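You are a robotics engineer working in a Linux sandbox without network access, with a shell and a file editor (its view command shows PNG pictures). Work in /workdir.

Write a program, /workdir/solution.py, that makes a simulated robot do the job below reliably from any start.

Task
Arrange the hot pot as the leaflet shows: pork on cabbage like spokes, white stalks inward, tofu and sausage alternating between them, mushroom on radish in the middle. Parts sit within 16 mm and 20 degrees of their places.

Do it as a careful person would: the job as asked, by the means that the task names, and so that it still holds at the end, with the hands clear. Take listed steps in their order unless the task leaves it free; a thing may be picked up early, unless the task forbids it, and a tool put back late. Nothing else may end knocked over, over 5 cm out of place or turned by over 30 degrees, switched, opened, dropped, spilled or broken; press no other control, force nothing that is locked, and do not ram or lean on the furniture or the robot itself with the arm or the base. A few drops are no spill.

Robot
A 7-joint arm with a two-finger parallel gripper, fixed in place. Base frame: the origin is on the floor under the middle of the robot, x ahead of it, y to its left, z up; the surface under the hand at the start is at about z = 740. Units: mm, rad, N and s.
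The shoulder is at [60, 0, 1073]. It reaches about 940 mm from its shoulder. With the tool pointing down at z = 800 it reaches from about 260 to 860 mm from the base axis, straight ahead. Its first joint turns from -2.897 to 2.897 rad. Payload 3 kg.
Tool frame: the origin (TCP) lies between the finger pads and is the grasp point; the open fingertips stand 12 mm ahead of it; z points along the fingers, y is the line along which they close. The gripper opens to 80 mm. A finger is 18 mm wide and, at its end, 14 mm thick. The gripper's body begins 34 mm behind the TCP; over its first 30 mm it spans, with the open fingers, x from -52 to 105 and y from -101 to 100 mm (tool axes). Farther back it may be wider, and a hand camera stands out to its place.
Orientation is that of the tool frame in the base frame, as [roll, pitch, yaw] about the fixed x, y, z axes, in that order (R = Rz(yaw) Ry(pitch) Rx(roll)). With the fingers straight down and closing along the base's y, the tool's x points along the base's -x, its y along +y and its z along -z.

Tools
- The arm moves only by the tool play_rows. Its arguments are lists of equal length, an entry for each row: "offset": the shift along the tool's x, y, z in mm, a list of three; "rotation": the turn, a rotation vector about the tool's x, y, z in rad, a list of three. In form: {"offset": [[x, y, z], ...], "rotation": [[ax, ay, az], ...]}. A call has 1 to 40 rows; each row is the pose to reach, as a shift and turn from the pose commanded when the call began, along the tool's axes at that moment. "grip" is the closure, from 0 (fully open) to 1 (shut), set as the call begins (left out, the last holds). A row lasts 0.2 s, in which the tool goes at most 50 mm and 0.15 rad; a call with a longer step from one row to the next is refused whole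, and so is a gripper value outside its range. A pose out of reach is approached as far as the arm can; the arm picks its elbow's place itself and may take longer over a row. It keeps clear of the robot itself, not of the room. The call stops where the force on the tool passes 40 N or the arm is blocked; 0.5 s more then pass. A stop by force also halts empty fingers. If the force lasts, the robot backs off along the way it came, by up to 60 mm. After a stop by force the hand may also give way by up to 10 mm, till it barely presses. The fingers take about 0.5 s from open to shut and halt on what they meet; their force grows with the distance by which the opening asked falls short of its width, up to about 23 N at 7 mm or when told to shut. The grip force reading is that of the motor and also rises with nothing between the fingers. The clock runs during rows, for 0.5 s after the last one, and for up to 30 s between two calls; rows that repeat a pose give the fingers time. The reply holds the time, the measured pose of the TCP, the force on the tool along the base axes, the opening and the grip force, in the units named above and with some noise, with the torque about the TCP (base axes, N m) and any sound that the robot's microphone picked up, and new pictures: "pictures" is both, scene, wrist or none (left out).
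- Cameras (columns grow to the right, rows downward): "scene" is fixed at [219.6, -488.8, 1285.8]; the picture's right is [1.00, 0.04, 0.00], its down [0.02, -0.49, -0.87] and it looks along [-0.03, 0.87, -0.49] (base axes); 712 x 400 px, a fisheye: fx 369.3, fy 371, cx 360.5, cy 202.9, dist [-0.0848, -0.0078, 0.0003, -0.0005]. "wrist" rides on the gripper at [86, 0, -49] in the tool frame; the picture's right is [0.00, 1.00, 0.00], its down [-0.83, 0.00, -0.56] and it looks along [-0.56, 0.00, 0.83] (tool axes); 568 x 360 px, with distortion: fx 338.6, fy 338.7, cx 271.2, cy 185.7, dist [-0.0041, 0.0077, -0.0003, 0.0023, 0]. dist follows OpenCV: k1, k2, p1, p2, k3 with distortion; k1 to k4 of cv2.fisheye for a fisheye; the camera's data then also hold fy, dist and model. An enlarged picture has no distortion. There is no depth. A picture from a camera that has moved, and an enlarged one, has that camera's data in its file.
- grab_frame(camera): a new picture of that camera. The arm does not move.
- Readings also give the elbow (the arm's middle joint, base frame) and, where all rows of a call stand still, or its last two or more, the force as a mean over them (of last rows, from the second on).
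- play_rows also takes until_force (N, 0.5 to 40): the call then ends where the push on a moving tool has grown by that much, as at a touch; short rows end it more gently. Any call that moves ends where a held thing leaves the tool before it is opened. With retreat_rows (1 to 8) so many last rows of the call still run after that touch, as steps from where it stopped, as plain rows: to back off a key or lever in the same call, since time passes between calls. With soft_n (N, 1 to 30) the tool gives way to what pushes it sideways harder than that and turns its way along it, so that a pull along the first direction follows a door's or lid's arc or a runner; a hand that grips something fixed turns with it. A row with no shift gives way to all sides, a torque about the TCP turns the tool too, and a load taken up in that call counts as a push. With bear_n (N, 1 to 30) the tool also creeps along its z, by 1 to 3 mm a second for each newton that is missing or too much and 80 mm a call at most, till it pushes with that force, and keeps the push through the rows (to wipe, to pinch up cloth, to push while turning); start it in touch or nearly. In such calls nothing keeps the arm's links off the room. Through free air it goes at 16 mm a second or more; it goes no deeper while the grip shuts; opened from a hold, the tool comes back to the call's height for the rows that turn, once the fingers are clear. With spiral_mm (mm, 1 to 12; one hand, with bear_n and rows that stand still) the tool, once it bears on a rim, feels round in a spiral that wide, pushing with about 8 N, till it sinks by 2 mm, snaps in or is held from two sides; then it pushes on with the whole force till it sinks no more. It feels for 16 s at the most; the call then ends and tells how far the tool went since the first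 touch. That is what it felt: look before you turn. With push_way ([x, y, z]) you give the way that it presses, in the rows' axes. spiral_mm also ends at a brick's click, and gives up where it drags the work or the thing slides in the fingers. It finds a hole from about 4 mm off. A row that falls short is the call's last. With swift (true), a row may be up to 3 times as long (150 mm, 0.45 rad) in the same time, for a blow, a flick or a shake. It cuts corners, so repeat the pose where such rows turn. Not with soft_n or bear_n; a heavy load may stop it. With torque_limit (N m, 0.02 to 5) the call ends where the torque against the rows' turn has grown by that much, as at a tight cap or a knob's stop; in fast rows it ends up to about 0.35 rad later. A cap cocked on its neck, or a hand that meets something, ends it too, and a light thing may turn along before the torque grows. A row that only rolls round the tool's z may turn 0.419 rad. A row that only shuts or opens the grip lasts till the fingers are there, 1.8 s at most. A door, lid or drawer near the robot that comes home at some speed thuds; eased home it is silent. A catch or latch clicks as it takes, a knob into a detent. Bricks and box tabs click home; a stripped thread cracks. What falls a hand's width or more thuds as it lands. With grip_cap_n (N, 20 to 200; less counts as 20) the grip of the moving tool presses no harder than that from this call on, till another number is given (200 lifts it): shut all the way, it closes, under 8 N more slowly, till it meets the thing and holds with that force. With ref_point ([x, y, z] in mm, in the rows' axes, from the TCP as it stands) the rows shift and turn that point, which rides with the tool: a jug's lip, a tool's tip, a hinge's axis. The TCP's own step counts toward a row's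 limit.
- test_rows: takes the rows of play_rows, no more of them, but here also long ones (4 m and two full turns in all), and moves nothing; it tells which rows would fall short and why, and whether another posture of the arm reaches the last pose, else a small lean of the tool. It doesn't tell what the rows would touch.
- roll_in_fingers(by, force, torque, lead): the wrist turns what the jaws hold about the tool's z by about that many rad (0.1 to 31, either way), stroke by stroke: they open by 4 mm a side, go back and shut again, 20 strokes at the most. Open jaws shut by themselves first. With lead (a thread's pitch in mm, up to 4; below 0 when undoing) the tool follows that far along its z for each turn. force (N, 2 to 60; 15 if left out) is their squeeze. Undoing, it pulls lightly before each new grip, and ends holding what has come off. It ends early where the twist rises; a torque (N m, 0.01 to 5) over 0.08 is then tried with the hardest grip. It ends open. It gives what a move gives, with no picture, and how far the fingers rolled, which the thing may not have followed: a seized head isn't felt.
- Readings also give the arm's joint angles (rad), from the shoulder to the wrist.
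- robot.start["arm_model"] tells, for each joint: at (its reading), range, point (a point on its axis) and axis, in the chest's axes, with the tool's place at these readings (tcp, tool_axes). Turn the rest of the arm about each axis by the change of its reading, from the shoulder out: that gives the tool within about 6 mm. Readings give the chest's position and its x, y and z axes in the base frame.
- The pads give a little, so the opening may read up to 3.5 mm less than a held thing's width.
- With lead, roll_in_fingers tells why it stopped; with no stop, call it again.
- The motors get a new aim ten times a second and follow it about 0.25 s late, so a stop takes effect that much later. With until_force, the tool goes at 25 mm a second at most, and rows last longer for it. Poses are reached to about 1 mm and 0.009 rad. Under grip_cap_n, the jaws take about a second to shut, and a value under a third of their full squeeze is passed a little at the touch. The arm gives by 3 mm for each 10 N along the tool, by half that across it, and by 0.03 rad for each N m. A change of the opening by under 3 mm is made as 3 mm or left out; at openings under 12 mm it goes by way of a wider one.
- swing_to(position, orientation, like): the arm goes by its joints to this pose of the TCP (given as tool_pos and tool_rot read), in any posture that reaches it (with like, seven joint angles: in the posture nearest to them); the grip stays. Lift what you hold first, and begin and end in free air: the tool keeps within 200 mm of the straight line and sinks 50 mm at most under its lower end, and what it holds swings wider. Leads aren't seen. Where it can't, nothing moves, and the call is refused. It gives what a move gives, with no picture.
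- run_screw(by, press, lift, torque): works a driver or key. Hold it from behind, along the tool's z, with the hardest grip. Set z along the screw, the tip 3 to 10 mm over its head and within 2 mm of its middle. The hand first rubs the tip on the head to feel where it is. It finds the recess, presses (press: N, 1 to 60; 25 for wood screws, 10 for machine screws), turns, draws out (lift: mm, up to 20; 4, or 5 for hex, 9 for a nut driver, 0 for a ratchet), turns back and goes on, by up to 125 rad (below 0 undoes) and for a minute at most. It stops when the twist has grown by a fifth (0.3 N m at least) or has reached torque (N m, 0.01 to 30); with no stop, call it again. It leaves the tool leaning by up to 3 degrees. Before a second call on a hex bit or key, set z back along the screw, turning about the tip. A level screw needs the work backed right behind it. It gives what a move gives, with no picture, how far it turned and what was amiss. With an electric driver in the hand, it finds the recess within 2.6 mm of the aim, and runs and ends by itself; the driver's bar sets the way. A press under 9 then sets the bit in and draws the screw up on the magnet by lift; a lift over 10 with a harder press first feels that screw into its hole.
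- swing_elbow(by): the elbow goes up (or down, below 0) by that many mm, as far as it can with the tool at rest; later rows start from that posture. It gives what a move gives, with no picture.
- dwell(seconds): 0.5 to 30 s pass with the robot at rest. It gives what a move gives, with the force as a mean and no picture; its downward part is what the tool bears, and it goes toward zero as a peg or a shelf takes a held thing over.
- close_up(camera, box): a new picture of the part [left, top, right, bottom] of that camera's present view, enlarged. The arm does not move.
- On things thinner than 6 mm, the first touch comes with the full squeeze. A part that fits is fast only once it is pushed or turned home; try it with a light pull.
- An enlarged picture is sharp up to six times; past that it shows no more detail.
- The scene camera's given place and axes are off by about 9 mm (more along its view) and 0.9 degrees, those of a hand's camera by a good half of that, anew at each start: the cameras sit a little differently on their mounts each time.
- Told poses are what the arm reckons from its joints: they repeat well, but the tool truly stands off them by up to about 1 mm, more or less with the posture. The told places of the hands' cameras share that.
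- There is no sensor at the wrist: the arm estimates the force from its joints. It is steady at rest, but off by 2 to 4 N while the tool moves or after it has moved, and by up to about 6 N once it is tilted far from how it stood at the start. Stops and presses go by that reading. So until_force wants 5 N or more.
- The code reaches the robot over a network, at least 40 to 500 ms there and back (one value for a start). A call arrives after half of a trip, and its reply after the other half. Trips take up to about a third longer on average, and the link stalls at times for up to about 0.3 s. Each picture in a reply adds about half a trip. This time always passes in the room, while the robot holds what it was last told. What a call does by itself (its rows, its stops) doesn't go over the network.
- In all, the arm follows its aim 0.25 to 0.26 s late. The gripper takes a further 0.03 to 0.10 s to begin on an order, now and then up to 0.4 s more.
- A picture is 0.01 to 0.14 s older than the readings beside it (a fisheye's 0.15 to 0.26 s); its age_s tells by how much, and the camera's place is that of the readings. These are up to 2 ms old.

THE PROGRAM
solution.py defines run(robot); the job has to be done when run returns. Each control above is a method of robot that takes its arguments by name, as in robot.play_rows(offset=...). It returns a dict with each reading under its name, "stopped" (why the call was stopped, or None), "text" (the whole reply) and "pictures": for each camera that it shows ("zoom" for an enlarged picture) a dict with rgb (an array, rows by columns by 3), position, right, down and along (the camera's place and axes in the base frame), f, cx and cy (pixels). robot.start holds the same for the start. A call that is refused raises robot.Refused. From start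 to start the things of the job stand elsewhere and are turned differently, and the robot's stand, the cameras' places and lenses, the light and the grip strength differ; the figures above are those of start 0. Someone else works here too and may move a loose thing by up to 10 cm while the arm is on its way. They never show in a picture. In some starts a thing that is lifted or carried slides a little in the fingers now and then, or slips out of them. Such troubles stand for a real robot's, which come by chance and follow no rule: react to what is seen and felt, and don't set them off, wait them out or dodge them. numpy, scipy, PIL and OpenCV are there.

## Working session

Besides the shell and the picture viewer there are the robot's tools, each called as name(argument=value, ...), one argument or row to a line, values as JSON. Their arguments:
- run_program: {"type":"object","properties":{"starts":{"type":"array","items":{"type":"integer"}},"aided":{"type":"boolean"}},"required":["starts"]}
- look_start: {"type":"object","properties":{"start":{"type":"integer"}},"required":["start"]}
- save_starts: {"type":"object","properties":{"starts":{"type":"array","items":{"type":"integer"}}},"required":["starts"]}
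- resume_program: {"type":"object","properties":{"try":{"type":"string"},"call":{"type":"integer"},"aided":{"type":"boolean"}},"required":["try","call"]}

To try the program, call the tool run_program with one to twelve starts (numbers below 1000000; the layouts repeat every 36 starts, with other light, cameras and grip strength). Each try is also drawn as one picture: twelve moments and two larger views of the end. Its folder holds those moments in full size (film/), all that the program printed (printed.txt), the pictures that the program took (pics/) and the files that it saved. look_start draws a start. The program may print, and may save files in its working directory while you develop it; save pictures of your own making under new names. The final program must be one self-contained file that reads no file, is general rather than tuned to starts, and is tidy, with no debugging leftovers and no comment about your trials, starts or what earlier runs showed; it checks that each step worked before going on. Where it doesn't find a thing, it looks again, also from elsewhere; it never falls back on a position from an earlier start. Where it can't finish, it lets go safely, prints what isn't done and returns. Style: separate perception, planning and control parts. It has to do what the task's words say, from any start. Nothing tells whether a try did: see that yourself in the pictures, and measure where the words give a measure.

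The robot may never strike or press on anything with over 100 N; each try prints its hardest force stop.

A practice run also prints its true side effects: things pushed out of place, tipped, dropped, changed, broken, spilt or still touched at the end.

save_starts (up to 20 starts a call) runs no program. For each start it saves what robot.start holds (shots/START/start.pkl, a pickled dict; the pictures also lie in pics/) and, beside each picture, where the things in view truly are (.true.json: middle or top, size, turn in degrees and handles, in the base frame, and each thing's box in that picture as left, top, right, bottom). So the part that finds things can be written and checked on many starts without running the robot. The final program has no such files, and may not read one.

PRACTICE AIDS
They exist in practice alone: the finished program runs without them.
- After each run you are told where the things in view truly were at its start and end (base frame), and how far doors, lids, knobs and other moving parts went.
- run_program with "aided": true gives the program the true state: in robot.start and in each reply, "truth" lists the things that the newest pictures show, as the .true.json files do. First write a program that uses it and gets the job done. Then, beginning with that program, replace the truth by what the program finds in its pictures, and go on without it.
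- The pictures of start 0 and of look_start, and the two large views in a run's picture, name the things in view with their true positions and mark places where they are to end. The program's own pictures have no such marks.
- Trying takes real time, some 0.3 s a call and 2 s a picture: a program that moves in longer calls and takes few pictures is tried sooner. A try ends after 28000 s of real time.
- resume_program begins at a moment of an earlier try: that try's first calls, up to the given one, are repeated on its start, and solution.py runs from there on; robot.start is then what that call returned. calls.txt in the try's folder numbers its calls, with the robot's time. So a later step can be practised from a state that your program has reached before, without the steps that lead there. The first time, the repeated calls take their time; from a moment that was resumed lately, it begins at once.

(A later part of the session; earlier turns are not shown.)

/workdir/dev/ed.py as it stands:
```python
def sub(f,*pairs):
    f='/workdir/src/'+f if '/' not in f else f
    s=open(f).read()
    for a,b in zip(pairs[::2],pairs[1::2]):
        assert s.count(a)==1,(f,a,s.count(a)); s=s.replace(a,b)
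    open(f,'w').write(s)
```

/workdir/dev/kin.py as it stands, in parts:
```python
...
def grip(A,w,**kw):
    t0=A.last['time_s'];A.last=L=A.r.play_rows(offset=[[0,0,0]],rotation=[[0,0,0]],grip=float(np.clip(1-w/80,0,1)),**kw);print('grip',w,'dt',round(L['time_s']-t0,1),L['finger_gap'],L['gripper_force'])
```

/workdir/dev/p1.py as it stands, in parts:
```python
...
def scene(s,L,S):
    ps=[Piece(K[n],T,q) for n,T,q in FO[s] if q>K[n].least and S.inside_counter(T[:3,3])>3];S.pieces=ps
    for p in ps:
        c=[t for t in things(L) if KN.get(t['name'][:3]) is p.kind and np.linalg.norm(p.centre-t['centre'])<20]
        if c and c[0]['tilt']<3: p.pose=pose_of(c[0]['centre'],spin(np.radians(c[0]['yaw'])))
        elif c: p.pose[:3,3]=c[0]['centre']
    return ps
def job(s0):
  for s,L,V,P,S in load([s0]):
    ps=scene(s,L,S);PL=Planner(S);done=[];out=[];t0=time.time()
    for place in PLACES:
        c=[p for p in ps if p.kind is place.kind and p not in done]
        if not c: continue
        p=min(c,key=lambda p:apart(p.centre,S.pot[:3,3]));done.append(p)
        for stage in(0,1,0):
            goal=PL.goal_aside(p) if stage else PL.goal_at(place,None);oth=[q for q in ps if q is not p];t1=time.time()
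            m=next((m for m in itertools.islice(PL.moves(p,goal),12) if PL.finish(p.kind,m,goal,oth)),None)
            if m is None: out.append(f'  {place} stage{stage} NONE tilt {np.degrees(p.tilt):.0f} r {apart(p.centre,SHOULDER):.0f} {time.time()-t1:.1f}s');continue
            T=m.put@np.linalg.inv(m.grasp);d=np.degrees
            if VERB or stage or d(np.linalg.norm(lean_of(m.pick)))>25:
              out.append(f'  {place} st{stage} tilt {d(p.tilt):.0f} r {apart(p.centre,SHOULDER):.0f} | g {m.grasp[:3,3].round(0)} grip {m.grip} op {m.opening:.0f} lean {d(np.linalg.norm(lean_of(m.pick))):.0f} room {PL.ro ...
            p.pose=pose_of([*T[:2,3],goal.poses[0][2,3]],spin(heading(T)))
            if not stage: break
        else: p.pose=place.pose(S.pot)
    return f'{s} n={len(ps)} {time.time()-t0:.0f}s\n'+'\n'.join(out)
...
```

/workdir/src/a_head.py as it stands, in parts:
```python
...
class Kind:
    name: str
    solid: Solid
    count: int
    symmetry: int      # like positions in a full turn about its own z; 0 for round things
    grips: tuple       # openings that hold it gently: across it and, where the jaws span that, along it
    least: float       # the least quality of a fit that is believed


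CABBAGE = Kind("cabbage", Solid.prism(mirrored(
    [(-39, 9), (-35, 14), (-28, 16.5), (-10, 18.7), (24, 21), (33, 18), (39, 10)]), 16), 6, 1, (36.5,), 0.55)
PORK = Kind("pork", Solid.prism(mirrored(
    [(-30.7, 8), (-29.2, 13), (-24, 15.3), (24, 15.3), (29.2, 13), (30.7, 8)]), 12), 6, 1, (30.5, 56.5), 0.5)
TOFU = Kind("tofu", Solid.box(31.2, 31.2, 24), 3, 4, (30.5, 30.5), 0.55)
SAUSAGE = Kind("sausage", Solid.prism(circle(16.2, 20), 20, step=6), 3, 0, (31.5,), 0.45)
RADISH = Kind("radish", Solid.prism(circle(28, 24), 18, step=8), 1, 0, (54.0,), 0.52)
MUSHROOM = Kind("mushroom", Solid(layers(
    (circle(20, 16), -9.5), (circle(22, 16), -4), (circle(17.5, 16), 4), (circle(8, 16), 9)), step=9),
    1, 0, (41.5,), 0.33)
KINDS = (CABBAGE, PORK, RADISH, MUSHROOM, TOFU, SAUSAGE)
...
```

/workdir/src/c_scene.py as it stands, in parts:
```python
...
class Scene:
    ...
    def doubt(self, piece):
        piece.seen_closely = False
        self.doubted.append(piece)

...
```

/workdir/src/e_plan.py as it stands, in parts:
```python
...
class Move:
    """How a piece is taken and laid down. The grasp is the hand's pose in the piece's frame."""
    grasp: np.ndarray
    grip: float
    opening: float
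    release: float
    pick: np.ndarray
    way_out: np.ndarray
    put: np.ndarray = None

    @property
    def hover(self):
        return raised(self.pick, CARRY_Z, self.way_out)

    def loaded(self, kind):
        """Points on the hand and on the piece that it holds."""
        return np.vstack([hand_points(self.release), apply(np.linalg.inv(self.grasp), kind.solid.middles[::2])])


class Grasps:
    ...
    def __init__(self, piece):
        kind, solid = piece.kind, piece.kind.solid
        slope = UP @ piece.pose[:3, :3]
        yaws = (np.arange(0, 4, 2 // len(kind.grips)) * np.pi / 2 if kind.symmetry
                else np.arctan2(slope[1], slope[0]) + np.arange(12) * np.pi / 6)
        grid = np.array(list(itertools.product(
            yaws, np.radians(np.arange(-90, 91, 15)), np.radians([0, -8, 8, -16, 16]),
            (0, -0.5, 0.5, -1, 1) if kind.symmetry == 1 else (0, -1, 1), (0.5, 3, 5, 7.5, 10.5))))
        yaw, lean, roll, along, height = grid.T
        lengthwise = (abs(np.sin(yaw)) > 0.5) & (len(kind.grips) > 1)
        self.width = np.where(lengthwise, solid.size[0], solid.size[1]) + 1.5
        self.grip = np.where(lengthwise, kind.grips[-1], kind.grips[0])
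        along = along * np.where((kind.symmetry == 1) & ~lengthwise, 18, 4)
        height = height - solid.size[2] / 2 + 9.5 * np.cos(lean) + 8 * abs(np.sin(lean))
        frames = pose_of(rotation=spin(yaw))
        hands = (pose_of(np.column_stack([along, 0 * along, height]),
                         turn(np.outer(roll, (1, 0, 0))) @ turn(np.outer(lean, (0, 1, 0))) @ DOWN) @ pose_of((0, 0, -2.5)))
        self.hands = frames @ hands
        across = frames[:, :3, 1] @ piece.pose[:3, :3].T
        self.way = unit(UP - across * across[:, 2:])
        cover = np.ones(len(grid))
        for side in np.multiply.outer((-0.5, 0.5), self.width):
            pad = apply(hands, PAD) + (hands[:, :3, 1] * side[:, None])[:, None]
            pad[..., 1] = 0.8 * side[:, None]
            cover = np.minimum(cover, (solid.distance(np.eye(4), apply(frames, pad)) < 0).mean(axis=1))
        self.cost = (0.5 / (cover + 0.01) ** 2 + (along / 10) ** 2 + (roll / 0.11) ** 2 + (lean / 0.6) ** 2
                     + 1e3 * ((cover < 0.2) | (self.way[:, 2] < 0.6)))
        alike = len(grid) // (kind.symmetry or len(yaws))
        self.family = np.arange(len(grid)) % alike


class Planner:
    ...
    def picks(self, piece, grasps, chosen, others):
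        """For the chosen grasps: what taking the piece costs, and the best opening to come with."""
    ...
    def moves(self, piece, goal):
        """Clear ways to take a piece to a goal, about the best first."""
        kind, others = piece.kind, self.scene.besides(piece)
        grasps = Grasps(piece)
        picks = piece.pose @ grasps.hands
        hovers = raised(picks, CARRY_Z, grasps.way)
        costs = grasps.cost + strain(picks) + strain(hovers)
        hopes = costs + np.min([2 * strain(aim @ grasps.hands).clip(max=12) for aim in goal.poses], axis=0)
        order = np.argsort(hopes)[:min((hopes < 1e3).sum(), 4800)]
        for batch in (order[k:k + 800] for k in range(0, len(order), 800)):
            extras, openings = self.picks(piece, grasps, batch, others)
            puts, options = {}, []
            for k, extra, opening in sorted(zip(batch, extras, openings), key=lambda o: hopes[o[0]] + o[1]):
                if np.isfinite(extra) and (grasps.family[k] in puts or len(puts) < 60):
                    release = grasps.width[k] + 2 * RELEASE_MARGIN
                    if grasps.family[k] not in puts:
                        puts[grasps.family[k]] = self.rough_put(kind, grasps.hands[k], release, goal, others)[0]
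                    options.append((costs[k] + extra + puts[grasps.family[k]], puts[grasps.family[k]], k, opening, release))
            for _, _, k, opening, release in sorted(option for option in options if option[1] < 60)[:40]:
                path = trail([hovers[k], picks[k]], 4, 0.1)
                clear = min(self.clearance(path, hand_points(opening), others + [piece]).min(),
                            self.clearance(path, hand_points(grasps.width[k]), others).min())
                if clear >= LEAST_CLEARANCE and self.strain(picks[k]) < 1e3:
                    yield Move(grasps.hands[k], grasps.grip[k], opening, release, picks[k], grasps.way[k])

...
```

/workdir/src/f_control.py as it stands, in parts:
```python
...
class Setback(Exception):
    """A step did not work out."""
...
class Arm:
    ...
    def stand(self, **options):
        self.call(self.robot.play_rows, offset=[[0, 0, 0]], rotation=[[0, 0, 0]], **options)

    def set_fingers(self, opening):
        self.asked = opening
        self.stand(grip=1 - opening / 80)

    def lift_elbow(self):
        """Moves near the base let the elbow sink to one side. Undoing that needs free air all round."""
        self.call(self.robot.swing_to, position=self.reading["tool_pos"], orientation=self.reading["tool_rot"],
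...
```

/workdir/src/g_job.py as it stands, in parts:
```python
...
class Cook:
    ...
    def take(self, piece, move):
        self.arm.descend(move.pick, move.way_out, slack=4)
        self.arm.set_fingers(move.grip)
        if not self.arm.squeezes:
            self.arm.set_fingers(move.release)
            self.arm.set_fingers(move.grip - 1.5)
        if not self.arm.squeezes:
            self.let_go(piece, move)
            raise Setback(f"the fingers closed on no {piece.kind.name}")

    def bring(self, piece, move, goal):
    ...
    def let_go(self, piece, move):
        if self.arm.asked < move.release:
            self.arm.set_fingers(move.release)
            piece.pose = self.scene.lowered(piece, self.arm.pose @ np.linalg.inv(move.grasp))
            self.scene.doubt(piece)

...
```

```bash
cd /workdir; grep -h -e TEST -e skip -e SETB -e STOP -e SOUND runs/013_start8/log.txt runs/013_start44/log.txt | cut -c8-420
```

```text
TEST cab(445,126,760 y-0 t0 q1.05) 35c>36.5:14.6/36.5:14.4 35>37.0:13.4/37.0:13.2 34c>36.5:16.7/36.5:17.2 34>36.5:16.3/36.5:16.6 33c>36.5:17.5/36.5:16.4 33>35.7:18.4/35.7:18.7 20c>35.7:18.1/35.7:17.4 20>30.9:37.3/29.8:38.4
TEST por(425,-465,758 y2 t0 q0.90) 30c>29.2:1.2/29.2:2.0 30>28.8:1.9/28.8:1.6 30c>25.0:18.3/30.4:0.0 30>30.4:0.0/30.4:0.1 29c>27.3:1.9/30.2:0.1 29>27.3:2.1/27.3:2.0 29c>27.3:1.7/30.2:0.1 29>30.2:0.0/30.2:0.1
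  STOPPED stopped in row 1: the held thing left the tool; the commanded pose is now the measured one [-1.6, -0.6, 3.3]
  STOPPED stopped in row 1: the held thing left the tool; the commanded pose is now the measured one [-1.7, -0.7, 3.0]
  STOPPED stopped in row 1: the held thing left the tool; the commanded pose is now the measured one [-1.6, -0.9, 2.7]
  STOPPED stopped in row 1: the held thing left the tool; the commanded pose is now the measured one [-1.8, -0.7, 3.1]
  STOPPED stopped in row 1: the held thing left the tool; the commanded pose is now the measured one [-1.7, -1.0, 2.7]
  STOPPED stopped in row 1: the held thing left the tool; the commanded pose is now the measured one [-1.7, -0.8, 2.8]
  STOPPED stopped in row 1: the held thing left the tool; the commanded pose is now the measured one [-1.6, -0.9, 3.0]
TEST por(426,-390,758 y2 t0 q0.82) 56c>54.6:2.5/54.6:2.6 56>54.6:2.7/54.6:2.7 55c>55.4:0.2/54.4:1.2 55>53.5:2.3/53.5:1.6 55c>55.0:1.4/55.0:1.2 55>53.3:1.8/53.3:2.2 54c>52.5:3.2/52.3:3.1 54>52.5:2.5/52.5:2.5
TEST por(295,-388,758 y22 t0 q0.92) 29c>23.5:16.2/28.6:0.0 29>28.6:0.1/28.6:0.0 28c>28.1:1.9/28.1:1.8 28>28.3:0.9/28.3:0.8 28c>28.3:1.3/28.3:1.5 28>28.3:0.1/28.3:0.5
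  STOPPED stopped in row 1: the held thing left the tool; the commanded pose is now the measured one [-2.4, 1.4, 0.3]
  STOPPED stopped in row 1: the held thing left the tool; the commanded pose is now the measured one [-2.5, 1.5, 0.0]
  STOPPED stopped in row 1: the held thing left the tool; the commanded pose is now the measured one [-2.5, 1.6, 0.4]
  STOPPED stopped in row 1: the held thing left the tool; the commanded pose is now the measured one [-2.4, 1.3, -0.2]
  STOPPED stopped in row 1: the held thing left the tool; the commanded pose is now the measured one [-1.8, 1.8, 1.3]
  STOPPED stopped in row 1: the held thing left the tool; the commanded pose is now the measured one [-1.1, 2.0, 2.0]
  STOPPED stopped in row 1: the held thing left the tool; the commanded pose is now the measured one [-1.0, 1.9, 2.0]
TEST por(301,-472,758 y-162 t0 q0.90) 27c>26.0:5.6/26.0:5.9 27>26.2:5.5/26.2:5.5 26c>26.2:6.0/26.0:5.5 26>25.4:4.8/25.4:4.8 25c>25.4:5.3/25.4:5.0 25>25.0:0.1/25.0:0.1 24c>23.1:4.7/22.3:2.3 24>22.3:3.2/22.3:1.9 22c>20.4:4.1/21.8:1.2 22>22.5:1.2/22.5:1.7 20c>18.9:33.0/19.9:0.0 20>20.4:0.8/20.4:1.5
  STOPPED stopped in row 1: the held thing left the tool; the commanded pose is now the measured one [-2.3, 0.5, 0.9]
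  STOPPED stopped in row 1: the held thing left the tool; the commanded pose is now the measured one [-1.8, -1.0, 1.1]
  STOPPED stopped in row 1: the held thing left the tool; the commanded pose is now the measured one [-1.4, -1.6, 2.5]
  STOPPED stopped in row 1: the held thing left the tool; the commanded pose is now the measured one [-1.1, 0.7, 0.3]
  STOPPED stopped in row 1: the held thing left the tool; the commanded pose is now the measured one [-2.4, -1.2, -1.9]
  STOPPED stopped in row 1: the held thing left the tool; the commanded pose is now the measured one [-2.7, -0.8, 1.2]
  STOPPED stopped in row 1: the held thing left the tool; the commanded pose is now the measured one [-1.8, 0.2, 1.6]
  STOPPED stopped in row 1: the held thing left the tool; the commanded pose is now the measured one [-1.6, 0.3, 1.2]
  STOPPED stopped in row 1: the held thing left the tool; the commanded pose is now the measured one [-2.7, 0.6, 0.4]
  STOPPED stopped in row 1: the held thing left the tool; the commanded pose is now the measured one [-2.5, 1.4, -1.2]
  STOPPED stopped in row 1: the held thing left the tool; the commanded pose is now the measured one [-3.3, 1.5, 0.0]
TEST por(434,-599,753 y167 t24 q0.74) 52c>50.0:6.4/52.3:1.6 52>49.4:3.2/51.2:2.0 50c>43.5:12.1/50.2:1.8 50>47.9:2.8/49.6:1.9 48c>48.3:0.3/48.3:2.5 48>46.0:3.2/48.1:0.8 46c>46.6:3.3/46.4:3.3 46>46.0:0.0/46.2:0.2 44c>42.0:4.4/44.1:1.8 44>41.8:3.8/44.5:0.5 40c>40.3:0.1/37.0:22.3 40>38.0:4.6/39.5:3.7
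  STOPPED stopped in row 1: the held thing left the tool; the commanded pose is now the measured one [-3.1, 0.0, 1.4]
TEST rad(653,230,749 y112 t0 q0.78) 53c>53.5:14.6/53.5:3.8 53>53.8:7.8/53.8:8.3 52c>53.1:11.9/53.1:11.4 52>53.3:11.5/53.3:11.2 40c>52.7:16.8/52.7:16.7 40>51.7:37.5/51.7:38.1
  STOPPED stopped in row 1: the held thing left the tool; the commanded pose is now the measured one [-0.5, 2.4, 2.0]
  STOPPED stopped in row 1: the held thing left the tool; the commanded pose is now the measured one [-0.5, 2.5, 2.0]
  STOPPED stopped in row 1: the held thing left the tool; the commanded pose is now the measured one [-0.5, 2.4, 1.9]
  STOPPED stopped in row 1: the held thing left the tool; the commanded pose is now the measured one [-0.4, 2.5, 2.1]
TEST mus(547,271,763 y-82 t6 q0.76) 41c>40.9:6.2/39.9:4.9 41>41.4:0.2/41.4:0.2 40c>39.9:1.2/39.9:1.2 40>39.9:0.0/39.9:0.3 39c>41.2:0.1/38.6:2.6 39>39.1:0.7/39.1:1.3 37c>37.4:8.5/37.2:0.3 37>37.4:0.0/37.4:0.1 35c>35.3:5.1/35.3:5.5 35>35.3:4.7/35.3:4.8 32c>33.6:14.6/33.8:12.3 32>33.8:12.8/33.8:12.5
  STOPPED stopped in row 1: the held thing left the tool; the commanded pose is now the measured one [-1.4, 0.2, 0.1]
  STOPPED stopped in row 1: the held thing left the tool; the commanded pose is now the measured one [-1.1, -0.2, 0.2]
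TEST tof(495,-390,764 y-88 t0 q1.07) 30.5c>31.1:10.5/30.2:37.0 30.5>31.5:7.7/31.5:8.1 30.5c>31.3:8.1/31.3:8.7 30.5>31.5:5.3/31.5:5.3 30c>31.5:6.2/31.5:6.0 30>31.3:8.6/31.3:8.9 30c>31.1:10.0/31.1:10.1 30>31.3:9.6/31.3:9.6
TEST tof(487,-493,764 y93 t0 q1.13) 29c>30.9:14.1/30.9:13.9 29>30.9:13.5/30.9:13.9 28c>30.7:17.9/30.7:18.0 28>30.7:20.4/30.7:20.6 27c>30.7:18.3/30.7:17.6 27>30.4:24.3/30.4:24.9 26c>30.7:18.2/30.7:18.2 26>30.0:32.2/30.0:31.6 25c>30.7:17.6/30.7:17.5 25>30.0:35.7/30.0:36.5 24c>30.7:18.1/30.7:17.8 24>30.0:36.8/30.0:36.4 20c>30.7:17.0/30.7:17.6 20>30.0:38.6/30.0:38.1
TEST sau(555,-377,762 y54 t0 q0.92) 31c>33.2:0.0/31.5:5.4 31>31.7:4.3/31.7:3.9 30c>31.1:10.8/31.3:8.4 30>31.3:8.5/31.3:8.7 29c>30.7:12.9/30.7:11.9 29>30.9:11.0/30.9:11.2 20c>30.2:17.0/30.2:18.6 20>28.3:31.2/28.3:31.0
TEST cab(445,125,760 y-0 t0 q1.03) 35c>37.0:12.0/37.0:12.4 35>37.0:10.9/37.0:10.7 34c>36.6:17.5/36.6:16.8 34>36.6:15.7/36.6:16.4 33c>36.6:18.1/36.6:19.0 33>36.6:20.0/36.6:19.8 20c>36.6:17.1/36.6:16.5 20>32.9:31.8/32.6:31.9
  STOPPED stopped in row 1: the held thing left the tool; the commanded pose is now the measured one [-1.1, 0.6, 1.4]
  STOPPED stopped in row 1: the held thing left the tool; the commanded pose is now the measured one [-1.2, 0.6, 1.7]
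  STOPPED stopped in row 1: the held thing left the tool; the commanded pose is now the measured one [-1.3, 0.4, 1.7]
  STOPPED stopped in row 1: the held thing left the tool; the commanded pose is now the measured one [-0.7, 0.8, 1.9]
TEST por(425,-466,760 y2 t4 q0.96) 30c>29.2:2.1/29.2:1.9 30>29.2:1.3/29.2:2.1 30c>29.2:2.4/29.2:2.7 30>29.2:1.5/29.2:2.3 29c>29.2:2.5/29.2:1.7 29>30.0:1.9/27.4:2.0 29c>28.9:0.8/28.9:0.4 29>27.8:1.3/27.8:1.2
  STOPPED stopped in row 1: the held thing left the tool; the commanded pose is now the measured one [0.4, 1.2, 4.2]
  STOPPED stopped in row 1: the held thing left the tool; the commanded pose is now the measured one [0.6, 0.8, 1.9]
  STOPPED stopped in row 1: the held thing left the tool; the commanded pose is now the measured one [0.6, 0.8, 1.5]
  STOPPED stopped in row 1: the held thing left the tool; the commanded pose is now the measured one [0.5, 1.0, 2.3]
  STOPPED stopped in row 1: the held thing left the tool; the commanded pose is now the measured one [0.5, 0.9, 2.7]
  STOPPED stopped in row 1: the held thing left the tool; the commanded pose is now the measured one [0.7, 0.8, 1.8]
  STOPPED stopped in row 1: the held thing left the tool; the commanded pose is now the measured one [0.7, 0.9, 1.8]
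  STOPPED stopped in row 1: the held thing left the tool; the commanded pose is now the measured one [0.3, 1.0, 2.0]
TEST por(426,-391,758 y1 t0 q0.87) 56c>55.1:2.2/54.8:2.6 56>53.6:4.1/56.2:2.4 55c>48.5:9.7/55.1:0.2 55>53.3:2.4/52.9:2.7 55c>53.6:2.3/53.6:1.4 55>48.1:9.5/49.6:3.0 54c>52.2:2.7/53.6:0.1 54>51.8:3.0/54.4:0.1
  STOPPED stopped in row 1: the held thing left the tool; the commanded pose is now the measured one [-1.0, 0.7, 2.5]
  STOPPED stopped in row 1: the held thing left the tool; the commanded pose is now the measured one [-1.1, 0.6, 2.6]
  STOPPED stopped in row 1: the held thing left the tool; the commanded pose is now the measured one [-0.9, 0.7, 1.8]
TEST por(295,-389,758 y23 t0 q0.92) 29c>27.4:4.3/27.4:3.7 29>28.5:2.8/28.5:2.7 28c>27.8:0.0/28.1:0.7 28>28.5:0.9/28.5:1.4 28c>28.1:2.7/28.1:2.9 28>28.5:0.2/28.5:0.8
  STOPPED stopped in row 1: the held thing left the tool; the commanded pose is now the measured one [0.3, 0.4, 0.4]
  STOPPED stopped in row 1: the held thing left the tool; the commanded pose is now the measured one [0.3, 0.3, -0.2]
  STOPPED stopped in row 1: the held thing left the tool; the commanded pose is now the measured one [0.3, 0.2, 0.1]
  STOPPED stopped in row 1: the held thing left the tool; the commanded pose is now the measured one [0.3, 0.2, 0.1]
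  STOPPED stopped in row 1: the held thing left the tool; the commanded pose is now the measured one [0.4, 0.2, 0.1]
  STOPPED stopped in row 1: the held thing left the tool; the commanded pose is now the measured one [0.3, 0.2, 0.0]
  STOPPED stopped in row 1: the held thing left the tool; the commanded pose is now the measured one [0.3, 0.2, -0.2]
  STOPPED stopped in row 1: the held thing left the tool; the commanded pose is now the measured one [0.4, 0.1, 0.1]
  STOPPED stopped in row 1: the held thing left the tool; the commanded pose is now the measured one [0.3, 0.1, -0.1]
TEST por(301,-473,758 y-162 t0 q0.88) 27c>26.3:5.7/26.3:5.8 27>27.0:0.0/27.4:0.8 26c>25.2:2.8/24.8:2.2 26>25.2:2.1/25.2:2.1 25c>24.8:2.3/24.4:2.8 25>25.2:1.9/25.2:1.5 24c>22.9:5.6/22.9:5.8 24>23.7:0.0/24.1:1.4 22c>17.8:16.0/21.8:2.2 22>22.2:0.0/22.6:0.1 20c>20.4:2.4/20.0:2.3 20>18.5:2.3/20.4:2.2
  STOPPED stopped in row 1: the held thing left the tool; the commanded pose is now the measured one [1.1, 1.3, 2.0]
  STOPPED stopped in row 1: the held thing left the tool; the commanded pose is now the measured one [0.7, 1.1, 2.0]
  STOPPED stopped in row 1: the held thing left the tool; the commanded pose is now the measured one [0.9, 0.8, 3.6]
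  STOPPED stopped in row 1: the held thing left the tool; the commanded pose is now the measured one [0.7, 1.2, 2.8]
  STOPPED stopped in row 1: the held thing left the tool; the commanded pose is now the measured one [0.3, 1.8, 1.5]
  STOPPED stopped in row 1: the held thing left the tool; the commanded pose is now the measured one [0.2, 1.8, 1.1]
TEST por(433,-600,755 y166 t22 q0.72) 52c>52.2:6.0/52.2:0.0 52>52.2:1.7/51.4:1.6 50c>48.8:4.0/48.8:3.2 50>49.2:2.7/49.2:3.1 48c>48.5:4.9/48.5:4.7 48>42.9:14.8/48.1:0.0 46c>44.8:3.7/44.8:4.0 46>45.9:0.2/45.9:0.4 44c>44.4:0.1/44.4:0.1 44>44.4:0.0/44.4:0.1 40c>41.8:0.0/41.8:0.1 40>40.0:0.1/40.0:0.6
TEST rad(654,230,749 y113 t0 q0.98) 53c>53.6:11.7/54.0:6.5 53>53.6:7.6/53.6:7.9 52c>53.3:10.8/53.3:10.7 52>53.6:9.0/53.6:9.1 40c>52.9:17.9/52.5:17.9 40>51.8:31.7/51.8:32.7
  STOPPED stopped in row 1: the held thing left the tool; the commanded pose is now the measured one [1.3, 1.9, 0.7]
  STOPPED stopped in row 1: the held thing left the tool; the commanded pose is now the measured one [1.4, 1.8, 0.8]
  STOPPED stopped in row 1: the held thing left the tool; the commanded pose is now the measured one [1.4, 1.9, 0.8]
  STOPPED stopped in row 1: the held thing left the tool; the commanded pose is now the measured one [1.3, 1.9, 0.8]
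  STOPPED stopped in row 1: the held thing left the tool; the commanded pose is now the measured one [1.6, 1.8, 0.6]
TEST mus(548,271,763 y74 t8 q0.74) 41c>41.4:0.0/41.4:0.0 41>41.4:0.0/41.4:0.0 40c>41.4:0.1/41.4:0.0 40>39.2:4.0/39.2:3.9 39c>41.1:0.1/39.2:3.4 39>38.1:21.7/39.2:0.2 37c>36.6:28.7/37.4:0.4 37>36.3:4.0/36.3:3.7 35c>32.6:23.3/32.6:22.5 35>32.2:22.9/35.1:7.3 32c>33.3:9.9/33.3:10.3 32>33.7:7.9/33.7:8.6
TEST tof(487,-494,764 y93 t0 q1.13) 30.5c>31.1:12.4/31.4:6.9 30.5>31.4:6.8/31.4:6.5 30.5c>31.1:12.2/31.4:6.5 30.5>31.4:6.8/31.4:6.9 30c>31.1:8.6/31.1:9.0 30>31.1:8.6/31.1:8.1 30c>31.1:8.6/31.1:8.6 30>31.1:8.5/31.1:9.0
TEST tof(495,-391,764 y2 t0 q1.08) 29c>31.1:12.9/31.1:12.6 29>31.1:12.3/31.1:11.8 28c>30.7:16.6/30.7:17.0 28>30.7:15.4/30.7:15.8 27c>30.7:19.0/30.7:18.7 27>30.3:20.7/30.3:21.0 26c>30.7:19.3/30.7:18.7 26>30.3:30.2/30.3:30.7 25c>30.7:18.3/30.7:19.1 25>30.3:30.4/30.3:30.7 24c>30.7:18.6/30.7:18.3 24>30.3:31.0/30.3:30.8 20c>30.7:18.5/30.7:18.5 20>30.0:32.2/30.0:31.9
  STOPPED stopped in row 1: the held thing left the tool; the commanded pose is now the measured one [0.1, -0.6, 0.5]
TEST sau(555,-378,762 y-107 t0 q0.93) 31c>31.1:30.0/29.6:26.7 31>31.8:3.6/31.8:3.4 30c>31.1:7.1/31.1:7.2 30>31.1:7.9/31.1:7.4 29c>30.7:10.1/30.7:10.6 29>30.7:10.3/30.7:10.4 20c>30.0:18.5/30.0:18.1 20>29.2:29.1/29.2:28.6
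```

```bash
cd /workdir; export OMP_NUM_THREADS=1 OPENBLAS_NUM_THREADS=1
python3 - <<'E'
import sys;sys.path.insert(0,'dev')
from ed import sub
sub('a_head.py','''    grips: tuple       # openings that hold it gently: across it and, where the jaws span that, along it
    least: float       # the least quality of a fit that is believed
''','''    least: float       # the least quality of a fit that is believed
    across: tuple      # openings that hold it unharmed, the gentlest first
    along: tuple = ()  # the same for a grip on its ends
    taper: float = 0   # how much wider it gets with each mm along its x
''',
"16), 6, 1, (36.5,), 0.55)","16),\n    6, 1, 0.55, (35, 33.5), taper=0.1)",
"12), 6, 1, (30.5, 56.5), 0.5)","12),\n    6, 1, 0.5, (31, 29.7), (57, 55.5, 54))",
"3, 4, (30.5, 30.5), 0.55)","3, 4, 0.55, (29,), (29,))",
"3, 0, (31.5,), 0.45)","3, 0, 0.45, (29.3,))",
"1, 0, (54.0,), 0.52)","1, 0, 0.52, (51.5,))",
"1, 0, (41.5,), 0.33)","1, 0, 0.33, (41, 39.3, 38))")
sub('e_plan.py','''    grip: float
''','''    grips: np.ndarray
''',
'''2 // len(kind.grips)) * np.pi / 2''','''1 if kind.along else 2) * np.pi / 2''',
'''(len(kind.grips) > 1)
''','''bool(kind.along)
''',
'''        self.grip = np.where(lengthwise, kind.grips[-1], kind.grips[0])
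''','''        self.grips = [kind.along if on_ends else kind.across for on_ends in lengthwise]
''',
'''(lean / 0.6) ** 2
''','''(lean / 0.6) ** 2
                     + 4 * ((kind is PORK) & ~lengthwise)
''',
'''                    yield Move(grasps.hands[k], grasps.grip[k], opening, release, picks[k], grasps.way[k])''',
'''                    grips = np.array(grasps.grips[k]) + kind.taper * grasps.hands[k, 0, 3]
                    yield Move(grasps.hands[k], grips, opening, release, picks[k], grasps.way[k])''')
sub('f_control.py','''        self.stand(grip=1 - opening / 80)
''','''        self.stand(grip=1 - opening / 80)
        if self.reading["stopped"] or not (self.squeezes or abs(self.reading["finger_gap"] - opening) < 1):
            self.stand()
''')
sub('g_job.py','''        self.arm.set_fingers(move.grip)
        if not self.arm.squeezes:
            self.arm.set_fingers(move.release)
            self.arm.set_fingers(move.grip - 1.5)
        if not self.arm.squeezes:
            self.let_go(piece, move)
            raise Setback(f"the fingers closed on no {piece.kind.name}")
''','''        for grip in move.grips:
            self.arm.set_fingers(grip)
            if self.arm.squeezes:
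                return
            self.arm.set_fingers(move.release)
        self.scene.doubt(piece)
        raise Setback(f"the fingers closed on no {piece.kind.name}")
''')
sub('dev/p1.py',"{m.grip}","{m.grips[0]}")
E
dev/build.sh; python3 dev/p1.py "[2]" | cut -c1-170
```

```text
1786 solution.py
2 n=20 16s
  radish in the middle st0 tilt 0 r 826 | g [2. 4. 8.] grip 51.5 op 72 lean 15 room 7.0 tw -1.1 | lean 14 off 0.1 tilt 1 room 8.7 tw 1.7 1.3s
  cabbage at 0 degrees st0 tilt 0 r 597 | g [0. 0. 7.] grip 35.0 op 58 lean 0 room 7.0 tw 0.5 | lean 0 off 0.5 tilt 0 room 8.0 tw -2.3 0.8s
  cabbage at 60 degrees st0 tilt 17 r 494 | g [0. 0. 7.] grip 35.0 op 58 lean 17 room 8.1 tw 1.0 | lean 0 off 0.0 tilt 0 room 8.0 tw -1.3 0.6s
  cabbage at 120 degrees st0 tilt 0 r 592 | g [0. 0. 7.] grip 35.0 op 58 lean 0 room 7.0 tw -1.5 | lean 0 off 0.0 tilt 0 room 8.0 tw -0.4 0.6s
  cabbage at 180 degrees st0 tilt 0 r 683 | g [0. 0. 7.] grip 35.0 op 58 lean 0 room 7.0 tw 0.0 | lean 0 off 0.0 tilt 0 room 8.0 tw 0.5 0.4s
  cabbage at 240 degrees st0 tilt 16 r 791 | g [10. -0. 11.] grip 35.96470476127563 op 58 lean 14 room 10.0 tw -0.7 | lean 13 off 0.2 tilt 2 room 8.4 tw -1.5 0.4s
  cabbage at 300 degrees st0 tilt 0 r 640 | g [0. 0. 7.] grip 35.0 op 58 lean 0 room 7.0 tw -0.0 | lean 0 off 0.0 tilt 0 room 8.0 tw -0.3 0.4s
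  sausage at 90 degrees st0 tilt 0 r 732 | g [-0.  0.  9.] grip 29.3 op 48 lean 8 room 10.0 tw -1.8 | lean 9 off 6.8 tilt 1 room 6.4 tw 0.7 1.4s
  sausage at 210 degrees st0 tilt 0 r 738 | g [-0.  0.  9.] grip 29.3 op 48 lean 8 room 6.3 tw -2.0 | lean 9 off 6.9 tilt 1 room 6.4 tw -0.5 1.1s
  sausage at 330 degrees st0 tilt 0 r 855 | g [-3.  5. 15.] grip 29.3 op 48 lean 30 room 10.0 tw 2.1 | lean 26 off 4.0 tilt 4 room 5.6 tw 1.4 1.2s
  tofu at 30 degrees st0 tilt 0 r 668 | g [ 0.  0. 10.] grip 29.0 op 47 lean 8 room 9.4 tw -1.9 | lean 9 off 5.8 tilt 1 room 6.6 tw -0.2 0.8s
  tofu at 150 degrees st0 tilt 0 r 702 | g [ 0.  0. 10.] grip 29.0 op 47 lean 8 room 9.4 tw -1.9 | lean 9 off 5.9 tilt 1 room 6.7 tw 1.6 0.7s
  tofu at 270 degrees stage0 NONE tilt 106 r 622 0.3s
  tofu at 270 degrees stage1 NONE tilt 106 r 622 0.3s
  tofu at 270 degrees stage0 NONE tilt 106 r 622 0.3s
  mushroom in the middle st0 tilt 10 r 788 | g [0. 0. 6.] grip 41.0 op 60 lean 10 room 8.3 tw -1.8 | lean 0 off 0.0 tilt 0 room 8.0 tw -1.7 1.5s
  pork at 0 degrees st0 tilt 0 r 576 | g [-18.   0.   9.] grip 31.0 op 46 lean 0 room 7.0 tw -1.9 | lean 0 off 4.5 tilt 0 room 7.3 tw 0.8 0.8s
  pork at 60 degrees st0 tilt 22 r 441 | g [10.  0. 11.] grip 31.0 op 46 lean 8 room 7.8 tw -0.3 | lean 10 off 1.6 tilt 6 room 6.6 tw -1.3 0.7s
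  pork at 120 degrees st0 tilt 0 r 545 | g [0. 0. 9.] grip 57.0 op 77 lean 0 room 7.0 tw 2.0 | lean 0 off 0.6 tilt 0 room 7.9 tw 1.2 0.6s
  pork at 180 degrees st0 tilt 0 r 643 | g [0. 0. 9.] grip 57.0 op 77 lean 0 room 7.0 tw -0.1 | lean 0 off 0.4 tilt 0 room 7.7 tw 2.1 0.6s
  pork at 240 degrees st0 tilt 0 r 797 | g [-0. -1. 11.] grip 57.0 op 77 lean 15 room 10.0 tw 2.0 | lean 14 off 0.2 tilt 1 room 8.0 tw 0.1 0.4s
  pork at 300 degrees st0 tilt 0 r 565 | g [0. 0. 9.] grip 57.0 op 77 lean 0 room 7.0 tw 0.5 | lean 0 off 0.6 tilt 0 room 7.9 tw 1.3 0.6s
```

run_program(
  starts=[1,2,6,8,19,7],
  aided=true,
)

```text
start 1: the program ran to its end; ended at 1193 s after 688 calls; force stops 0; side effects: none; picture: runs/014_start1/film.png
truly, at the start (base frame, mm): shallow pot middle [421.0, 356.0, 765.0], turned -45.0 degrees; cabbage stack middle [32.0, 549.0, 758.0], turned 163.0 degrees; pork slice middle [493.0, 65.0, 758.0], turned 21.0 degrees; tofu cube middle [606.0, 214.0, 764.0], turned 9.0 degrees; cabbage stack middle [134.0, 537.0, 760.0], turned 43.0 degrees; pork slice middle [558.0, 5.0, 758.0], turned 87.0 degrees; tofu cube middle [681.0, 153.0, 764.0], turned -38.0 degrees; cabbage stack middle [134.0, 623.0, 760.0], turned 46.0 degrees; pork slice middle [628.0, -91.0, 754.0], turned 7.0 degrees; tofu cube middle [802.0, 90.0, 759.0], turned 64.0 degrees; cabbage stack middle [149.0, 743.0, 757.0], turned 173.0 degrees; pork slice middle [698.0, 91.0, 758.0], turned 42.0 degrees; blood sausage slice middle [806.0, 226.0, 750.0], turned 98.0 degrees; cabbage stack middle [243.0, 571.0, 760.0], turned 112.0 degrees; pork slice middle [637.0, 100.0, 758.0], turned 52.0 degrees; blood sausage slice middle [711.0, 265.0, 756.0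], turned 136.0 degrees
truly, at the end (base frame, mm): shallow pot middle [421.0, 356.0, 765.0], turned -45.0 degrees; cabbage stack middle [338.0, 333.0, 754.0], turned -166.0 degrees; pork slice middle [482.0, 296.0, 768.0], turned -46.0 degrees; tofu cube middle [517.0, 327.0, 758.0], turned 74.0 degrees; cabbage stack middle [505.0, 377.0, 754.0], turned 15.0 degrees; pork slice middle [367.0, 410.0, 768.0], turned 134.0 degrees; tofu cube middle [397.0, 452.0, 758.0], turned 105.0 degrees; cabbage stack middle [444.0, 438.0, 754.0], turned 74.0 degrees; pork slice middle [339.0, 335.0, 768.0], turned -168.0 degrees; tofu cube middle [347.0, 279.0, 758.0], turned 134.0 degrees; cabbage stack middle [398.0, 272.0, 754.0], turned -104.0 degrees; pork slice middle [443.0, 437.0, 768.0], turned 73.0 degrees; blood sausage slice middle [492.0, 425.0, 756.0], turned 141.0 degrees; cabbage stack middle [483.0, 295.0, 754.0], turned -44.0 degrees; pork slice middle [503.0, 379.0, 768.0], turned 12.0 degrees; blood sausage slice middle [324.0, 380.0, 756.0], turned -171.0 degrees
Trying again: a piece of cabbage has moved.
Trying again: a piece of cabbage has moved.
Trying again: the pork has slipped out.
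The hot pot is arranged.

start 2: the program ran to its end; ended at 1092 s after 616 calls; force stops 0; side effects: none; picture: runs/014_start2/film.png
truly, at the start (base frame, mm): shallow pot middle [419.0, 431.0, 765.0], turned -45.0 degrees; cabbage stack middle [-7.0, 636.0, 760.0], turned -41.0 degrees; pork slice middle [478.0, 140.0, 757.0], turned 43.0 degrees; tofu cube middle [681.0, 34.0, 758.0], turned 142.0 degrees; cabbage stack middle [112.0, 590.0, 760.0], turned 43.0 degrees; pork slice middle [601.0, 69.0, 758.0], turned 76.0 degrees; tofu cube middle [687.0, 231.0, 764.0], turned -43.0 degrees; cabbage stack middle [136.0, 488.0, 759.0], turned -176.0 degrees; pork slice middle [625.0, -18.0, 746.0], turned 161.0 degrees; tofu cube middle [739.0, 179.0, 764.0], turned -47.0 degrees; cabbage stack middle [119.0, 789.0, 757.0], turned -93.0 degrees; pork slice middle [576.0, 255.0, 758.0], turned 142.0 degrees; blood sausage slice middle [721.0, 315.0, 762.0], turned -91.0 degrees; cabbage stack middle [80.0, 683.0, 760.0], turned 136.0 degrees; pork slice middle [829.0, 211.0, 758.0], turned -94.0 degrees; blood sausage slice middle [758.0, 240.0, 762.0], turned 37.0 degrees
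truly, at the end (base frame, mm): shallow pot middle [419.0, 431.0, 765.0], turned -45.0 degrees; cabbage stack middle [336.0, 409.0, 754.0], turned -164.0 degrees; pork slice middle [439.0, 505.0, 768.0], turned 73.0 degrees; tofu cube middle [344.0, 356.0, 758.0], turned -136.0 degrees; cabbage stack middle [502.0, 452.0, 754.0], turned 16.0 degrees; pork slice middle [500.0, 453.0, 768.0], turned 14.0 degrees; tofu cube middle [515.0, 404.0, 758.0], turned 75.0 degrees; cabbage stack middle [359.0, 492.0, 754.0], turned 135.0 degrees; pork slice middle [337.0, 409.0, 768.0], turned -167.0 degrees; tofu cube middle [394.0, 526.0, 758.0], turned -166.0 degrees; cabbage stack middle [396.0, 348.0, 754.0], turned -105.0 degrees; pork slice middle [476.0, 374.0, 768.0], turned -44.0 degrees; blood sausage slice middle [489.0, 500.0, 756.0], turned 73.0 degrees; cabbage stack middle [441.0, 512.0, 754.0], turned 75.0 degrees; pork slice middle [398.0, 349.0, 768.0], turned -106.0 degrees; blood sausage slice middle [444.0, 334.0, 756.0], turned 44.0 degrees
Trying again: the sausage has slipped out.
The hot pot is arranged.

start 6: the program ran to its end; ended at 1633 s after 859 calls; force stops 0; side effects: none; picture: runs/014_start6/film.png
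truly, at the start (base frame, mm): shallow pot middle [451.0, -242.0, 765.0], turned -90.0 degrees; cabbage stack middle [326.0, 214.0, 760.0], turned -108.0 degrees; pork slice middle [306.0, -505.0, 758.0], turned -82.0 degrees; tofu cube middle [366.0, -704.0, 759.0], turned -136.0 degrees; cabbage stack middle [337.0, 117.0, 760.0], turned 2.0 degrees; pork slice middle [358.0, -625.0, 758.0], turned -101.0 degrees; tofu cube middle [499.0, -572.0, 764.0], turned -88.0 degrees; cabbage stack middle [337.0, 27.0, 760.0], turned 101.0 degrees; pork slice middle [286.0, -635.0, 757.0], turned -173.0 degrees; tofu cube middle [499.0, -720.0, 756.0], turned -176.0 degrees; cabbage stack middle [439.0, 202.0, 760.0], turned 8.0 degrees; pork slice middle [390.0, -511.0, 758.0], turned -145.0 degrees; blood sausage slice middle [586.0, -665.0, 762.0], turned 61.0 degrees; cabbage stack middle [447.0, 128.0, 760.0], turned 5.0 degrees; pork slice middle [430.0, -572.0, 758.0], turned 2.0 degrees; blood sausage slice middle [580.0, -538.0, 762.0], turned 173.0 degrees
truly, at the end (base frame, mm): shallow pot middle [451.0, -242.0, 765.0], turned -90.0 degrees; cabbage stack middle [376.0, -285.0, 754.0], turned -150.0 degrees; pork slice middle [525.0, -201.0, 768.0], turned 28.0 degrees; tofu cube middle [504.0, -157.0, 758.0], turned 61.0 degrees; cabbage stack middle [452.0, -156.0, 754.0], turned 90.0 degrees; pork slice middle [378.0, -200.0, 768.0], turned 150.0 degrees; tofu cube middle [500.0, -330.0, 758.0], turned -60.0 degrees; cabbage stack middle [450.0, -328.0, 754.0], turned -89.0 degrees; pork slice middle [378.0, -284.0, 768.0], turned -153.0 degrees; tofu cube middle [499.0, -720.0, 756.0], turned -176.0 degrees; cabbage stack middle [377.0, -200.0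, 754.0], turned 150.0 degrees; pork slice middle [524.0, -286.0, 768.0], turned -32.0 degrees; blood sausage slice middle [398.0, -333.0, 756.0], turned -176.0 degrees; cabbage stack middle [525.0, -200.0, 754.0], turned 30.0 degrees; pork slice middle [452.0, -158.0, 768.0], turned 89.0 degrees; blood sausage slice middle [402.0, -156.0, 756.0], turned 96.0 degrees
Not done: tofu at 270 degrees.

start 8: the program ran to its end; ended at 1610 s after 900 calls; force stops 0; side effects: none; picture: runs/014_start8/film.png
truly, at the start (base frame, mm): shallow pot middle [435.0, -143.0, 765.0], turned -89.0 degrees; cabbage stack middle [279.0, 322.0, 759.0], turned 169.0 degrees; pork slice middle [294.0, -388.0, 758.0], turned 22.0 degrees; tofu cube middle [494.0, -391.0, 764.0], turned -87.0 degrees; cabbage stack middle [288.0, 230.0, 760.0], turned -14.0 degrees; pork slice middle [301.0, -472.0, 758.0], turned -163.0 degrees; tofu cube middle [487.0, -493.0, 764.0], turned 94.0 degrees; cabbage stack middle [317.0, 121.0, 760.0], turned 102.0 degrees; pork slice middle [316.0, -594.0, 754.0], turned -18.0 degrees; tofu cube middle [508.0, -598.0, 759.0], turned -133.0 degrees; cabbage stack middle [417.0, 283.0, 760.0], turned 57.0 degrees; pork slice middle [425.0, -390.0, 758.0], turned 0.0 degrees; blood sausage slice middle [629.0, -464.0, 750.0], turned 83.0 degrees; cabbage stack middle [445.0, 199.0, 760.0], turned -2.0 degrees; pork slice middle [425.0, -464.0, 758.0], turned 2.0 degrees; blood sausage slice middle [594.0, -571.0, 758.0], turned 80.0 degrees
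truly, at the end (base frame, mm): shallow pot middle [435.0, -143.0, 765.0], turned -89.0 degrees; cabbage stack middle [295.0, -19.0, 748.0], turned -150.0 degrees; pork slice middle [434.0, -59.0, 768.0], turned 90.0 degrees; tofu cube middle [486.0, -229.0, 758.0], turned 31.0 degrees; cabbage stack middle [435.0, -60.0, 754.0], turned 90.0 degrees; pork slice middle [507.0, -99.0, 768.0], turned 29.0 degrees; tofu cube middle [484.0, -56.0, 758.0], turned 150.0 degrees; cabbage stack middle [511.0, -185.0, 754.0], turned -30.0 degrees; pork slice middle [365.0, -99.0, 768.0], turned 154.0 degrees; tofu cube middle [336.0, -142.0, 758.0], turned 88.0 degrees; cabbage stack middle [361.0, -100.0, 754.0], turned 150.0 degrees; pork slice middle [435.0, -227.0, 768.0], turned -92.0 degrees; blood sausage slice middle [383.0, -56.0, 756.0], turned 152.0 degrees; cabbage stack middle [509.0, -100.0, 754.0], turned 31.0 degrees; pork slice middle [508.0, -184.0, 768.0], turned -31.0 degrees; blood sausage slice middle [384.0, -231.0, 756.0], turned 137.0 degrees
Trying again: the pot has moved.
Trying again: the cabbage has slipped out.
Trying again: the pot has moved.
Trying again: the pork has slipped out.
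Not done: cabbage at 300 degrees, pork at 300 degrees.

start 19: the program ran to its end; ended at 1544 s after 892 calls; force stops 0; side effects: none; picture: runs/014_start19/film.png
truly, at the start (base frame, mm): shallow pot middle [469.0, 348.0, 765.0], turned -47.0 degrees; cabbage stack middle [43.0, 499.0, 760.0], turned -151.0 degrees; pork slice middle [519.0, 44.0, 758.0], turned -118.0 degrees; tofu cube middle [648.0, 216.0, 764.0], turned 43.0 degrees; cabbage stack middle [141.0, 483.0, 760.0], turned 42.0 degrees; pork slice middle [590.0, -23.0, 758.0], turned 122.0 degrees; tofu cube middle [830.0, 48.0, 760.0], turned -101.0 degrees; cabbage stack middle [195.0, 432.0, 760.0], turned 43.0 degrees; pork slice middle [651.0, -92.0, 758.0], turned 112.0 degrees; tofu cube middle [774.0, 73.0, 764.0], turned -47.0 degrees; cabbage stack middle [141.0, 614.0, 760.0], turned 151.0 degrees; pork slice middle [628.0, 115.0, 758.0], turned -155.0 degrees; blood sausage slice middle [857.0, 214.0, 750.0], turned 147.0 degrees; cabbage stack middle [217.0, 562.0, 760.0], turned 46.0 degrees; pork slice middle [682.0, -11.0, 758.0], turned -92.0 degrees; blood sausage slice middle [829.0, 185.0, 756.0], turned -41.0 degrees
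truly, at the end (base frame, mm): shallow pot middle [469.0, 348.0, 765.0], turned -47.0 degrees; cabbage stack middle [385.0, 329.0, 754.0], turned -167.0 degrees; pork slice middle [550.0, 367.0, 768.0], turned 11.0 degrees; tofu cube middle [447.0, 446.0, 758.0], turned -77.0 degrees; cabbage stack middle [494.0, 430.0, 754.0], turned 74.0 degrees; pork slice middle [493.0, 429.0, 768.0], turned 71.0 degrees; tofu cube middle [396.0, 280.0, 758.0], turned -136.0 degrees; cabbage stack middle [553.0, 367.0, 754.0], turned 13.0 degrees; pork slice middle [386.0, 329.0, 768.0], turned -167.0 degrees; tofu cube middle [564.0, 318.0, 758.0], turned -18.0 degrees; cabbage stack middle [410.0, 411.0, 754.0], turned 133.0 degrees; pork slice middle [526.0, 287.0, 768.0], turned -49.0 degrees; blood sausage slice middle [372.0, 379.0, 756.0], turned -151.0 degrees; cabbage stack middle [443.0, 265.0, 754.0], turned -108.0 degrees; pork slice middle [412.0, 410.0, 768.0], turned 130.0 degrees; blood sausage slice middle [490.0, 252.0, 756.0], turned -83.0 degrees
Trying again: the cabbage has slipped out.
Trying again: a piece of pork has moved.
Trying again: a piece of pork has moved.
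Trying again: the pot has moved.
Trying again: the sausage has slipped out.
Trying again: the tofu has slipped out.
The hot pot is arranged.

start 7: the program ran to its end; ended at 1062 s after 606 calls; force stops 0; side effects: none; picture: runs/014_start7/film.png
truly, at the start (base frame, mm): shallow pot middle [519.0, 326.0, 765.0], turned -44.0 degrees; cabbage stack middle [115.0, 560.0, 757.0], turned 17.0 degrees; pork slice middle [605.0, 64.0, 758.0], turned 123.0 degrees; tofu cube middle [748.0, 175.0, 764.0], turned -43.0 degrees; cabbage stack middle [167.0, 470.0, 760.0], turned -26.0 degrees; pork slice middle [655.0, -4.0, 758.0], turned -72.0 degrees; tofu cube middle [799.0, 122.0, 764.0], turned -44.0 degrees; cabbage stack middle [270.0, 431.0, 760.0], turned 42.0 degrees; pork slice middle [701.0, -91.0, 755.0], turned -25.0 degrees; tofu cube middle [822.0, -42.0, 758.0], turned -146.0 degrees; cabbage stack middle [237.0, 633.0, 760.0], turned 101.0 degrees; pork slice middle [681.0, 123.0, 758.0], turned -51.0 degrees; blood sausage slice middle [916.0, 226.0, 750.0], turned 1.0 degrees; cabbage stack middle [296.0, 561.0, 760.0], turned 44.0 degrees; pork slice middle [749.0, 74.0, 758.0], turned 45.0 degrees; blood sausage slice middle [922.0, 121.0, 762.0], turned 101.0 degrees
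truly, at the end (base frame, mm): shallow pot middle [519.0, 326.0, 765.0], turned -44.0 degrees; cabbage stack middle [497.0, 244.0, 754.0], turned -102.0 degrees; pork slice middle [595.0, 350.0, 768.0], turned 15.0 degrees; tofu cube middle [615.0, 302.0, 758.0], turned -104.0 degrees; cabbage stack middle [455.0, 386.0, 754.0], turned 139.0 degrees; pork slice middle [459.0, 385.0, 768.0], turned 132.0 degrees; tofu cube middle [492.0, 421.0, 758.0], turned 106.0 degrees; cabbage stack middle [602.0, 350.0, 754.0], turned 16.0 degrees; pork slice middle [497.0, 245.0, 768.0], turned -106.0 degrees; tofu cube middle [446.0, 250.0, 758.0], turned -44.0 degrees; cabbage stack middle [437.0, 303.0, 754.0], turned -164.0 degrees; pork slice middle [578.0, 267.0, 768.0], turned -45.0 degrees; blood sausage slice middle [412.0, 351.0, 756.0], turned 153.0 degrees; cabbage stack middle [540.0, 409.0, 754.0], turned 77.0 degrees; pork slice middle [539.0, 408.0, 768.0], turned 76.0 degrees; blood sausage slice middle [547.0, 229.0, 756.0], turned 108.0 degrees
Trying again: the fingers closed on no radish.
The hot pot is arranged.
```

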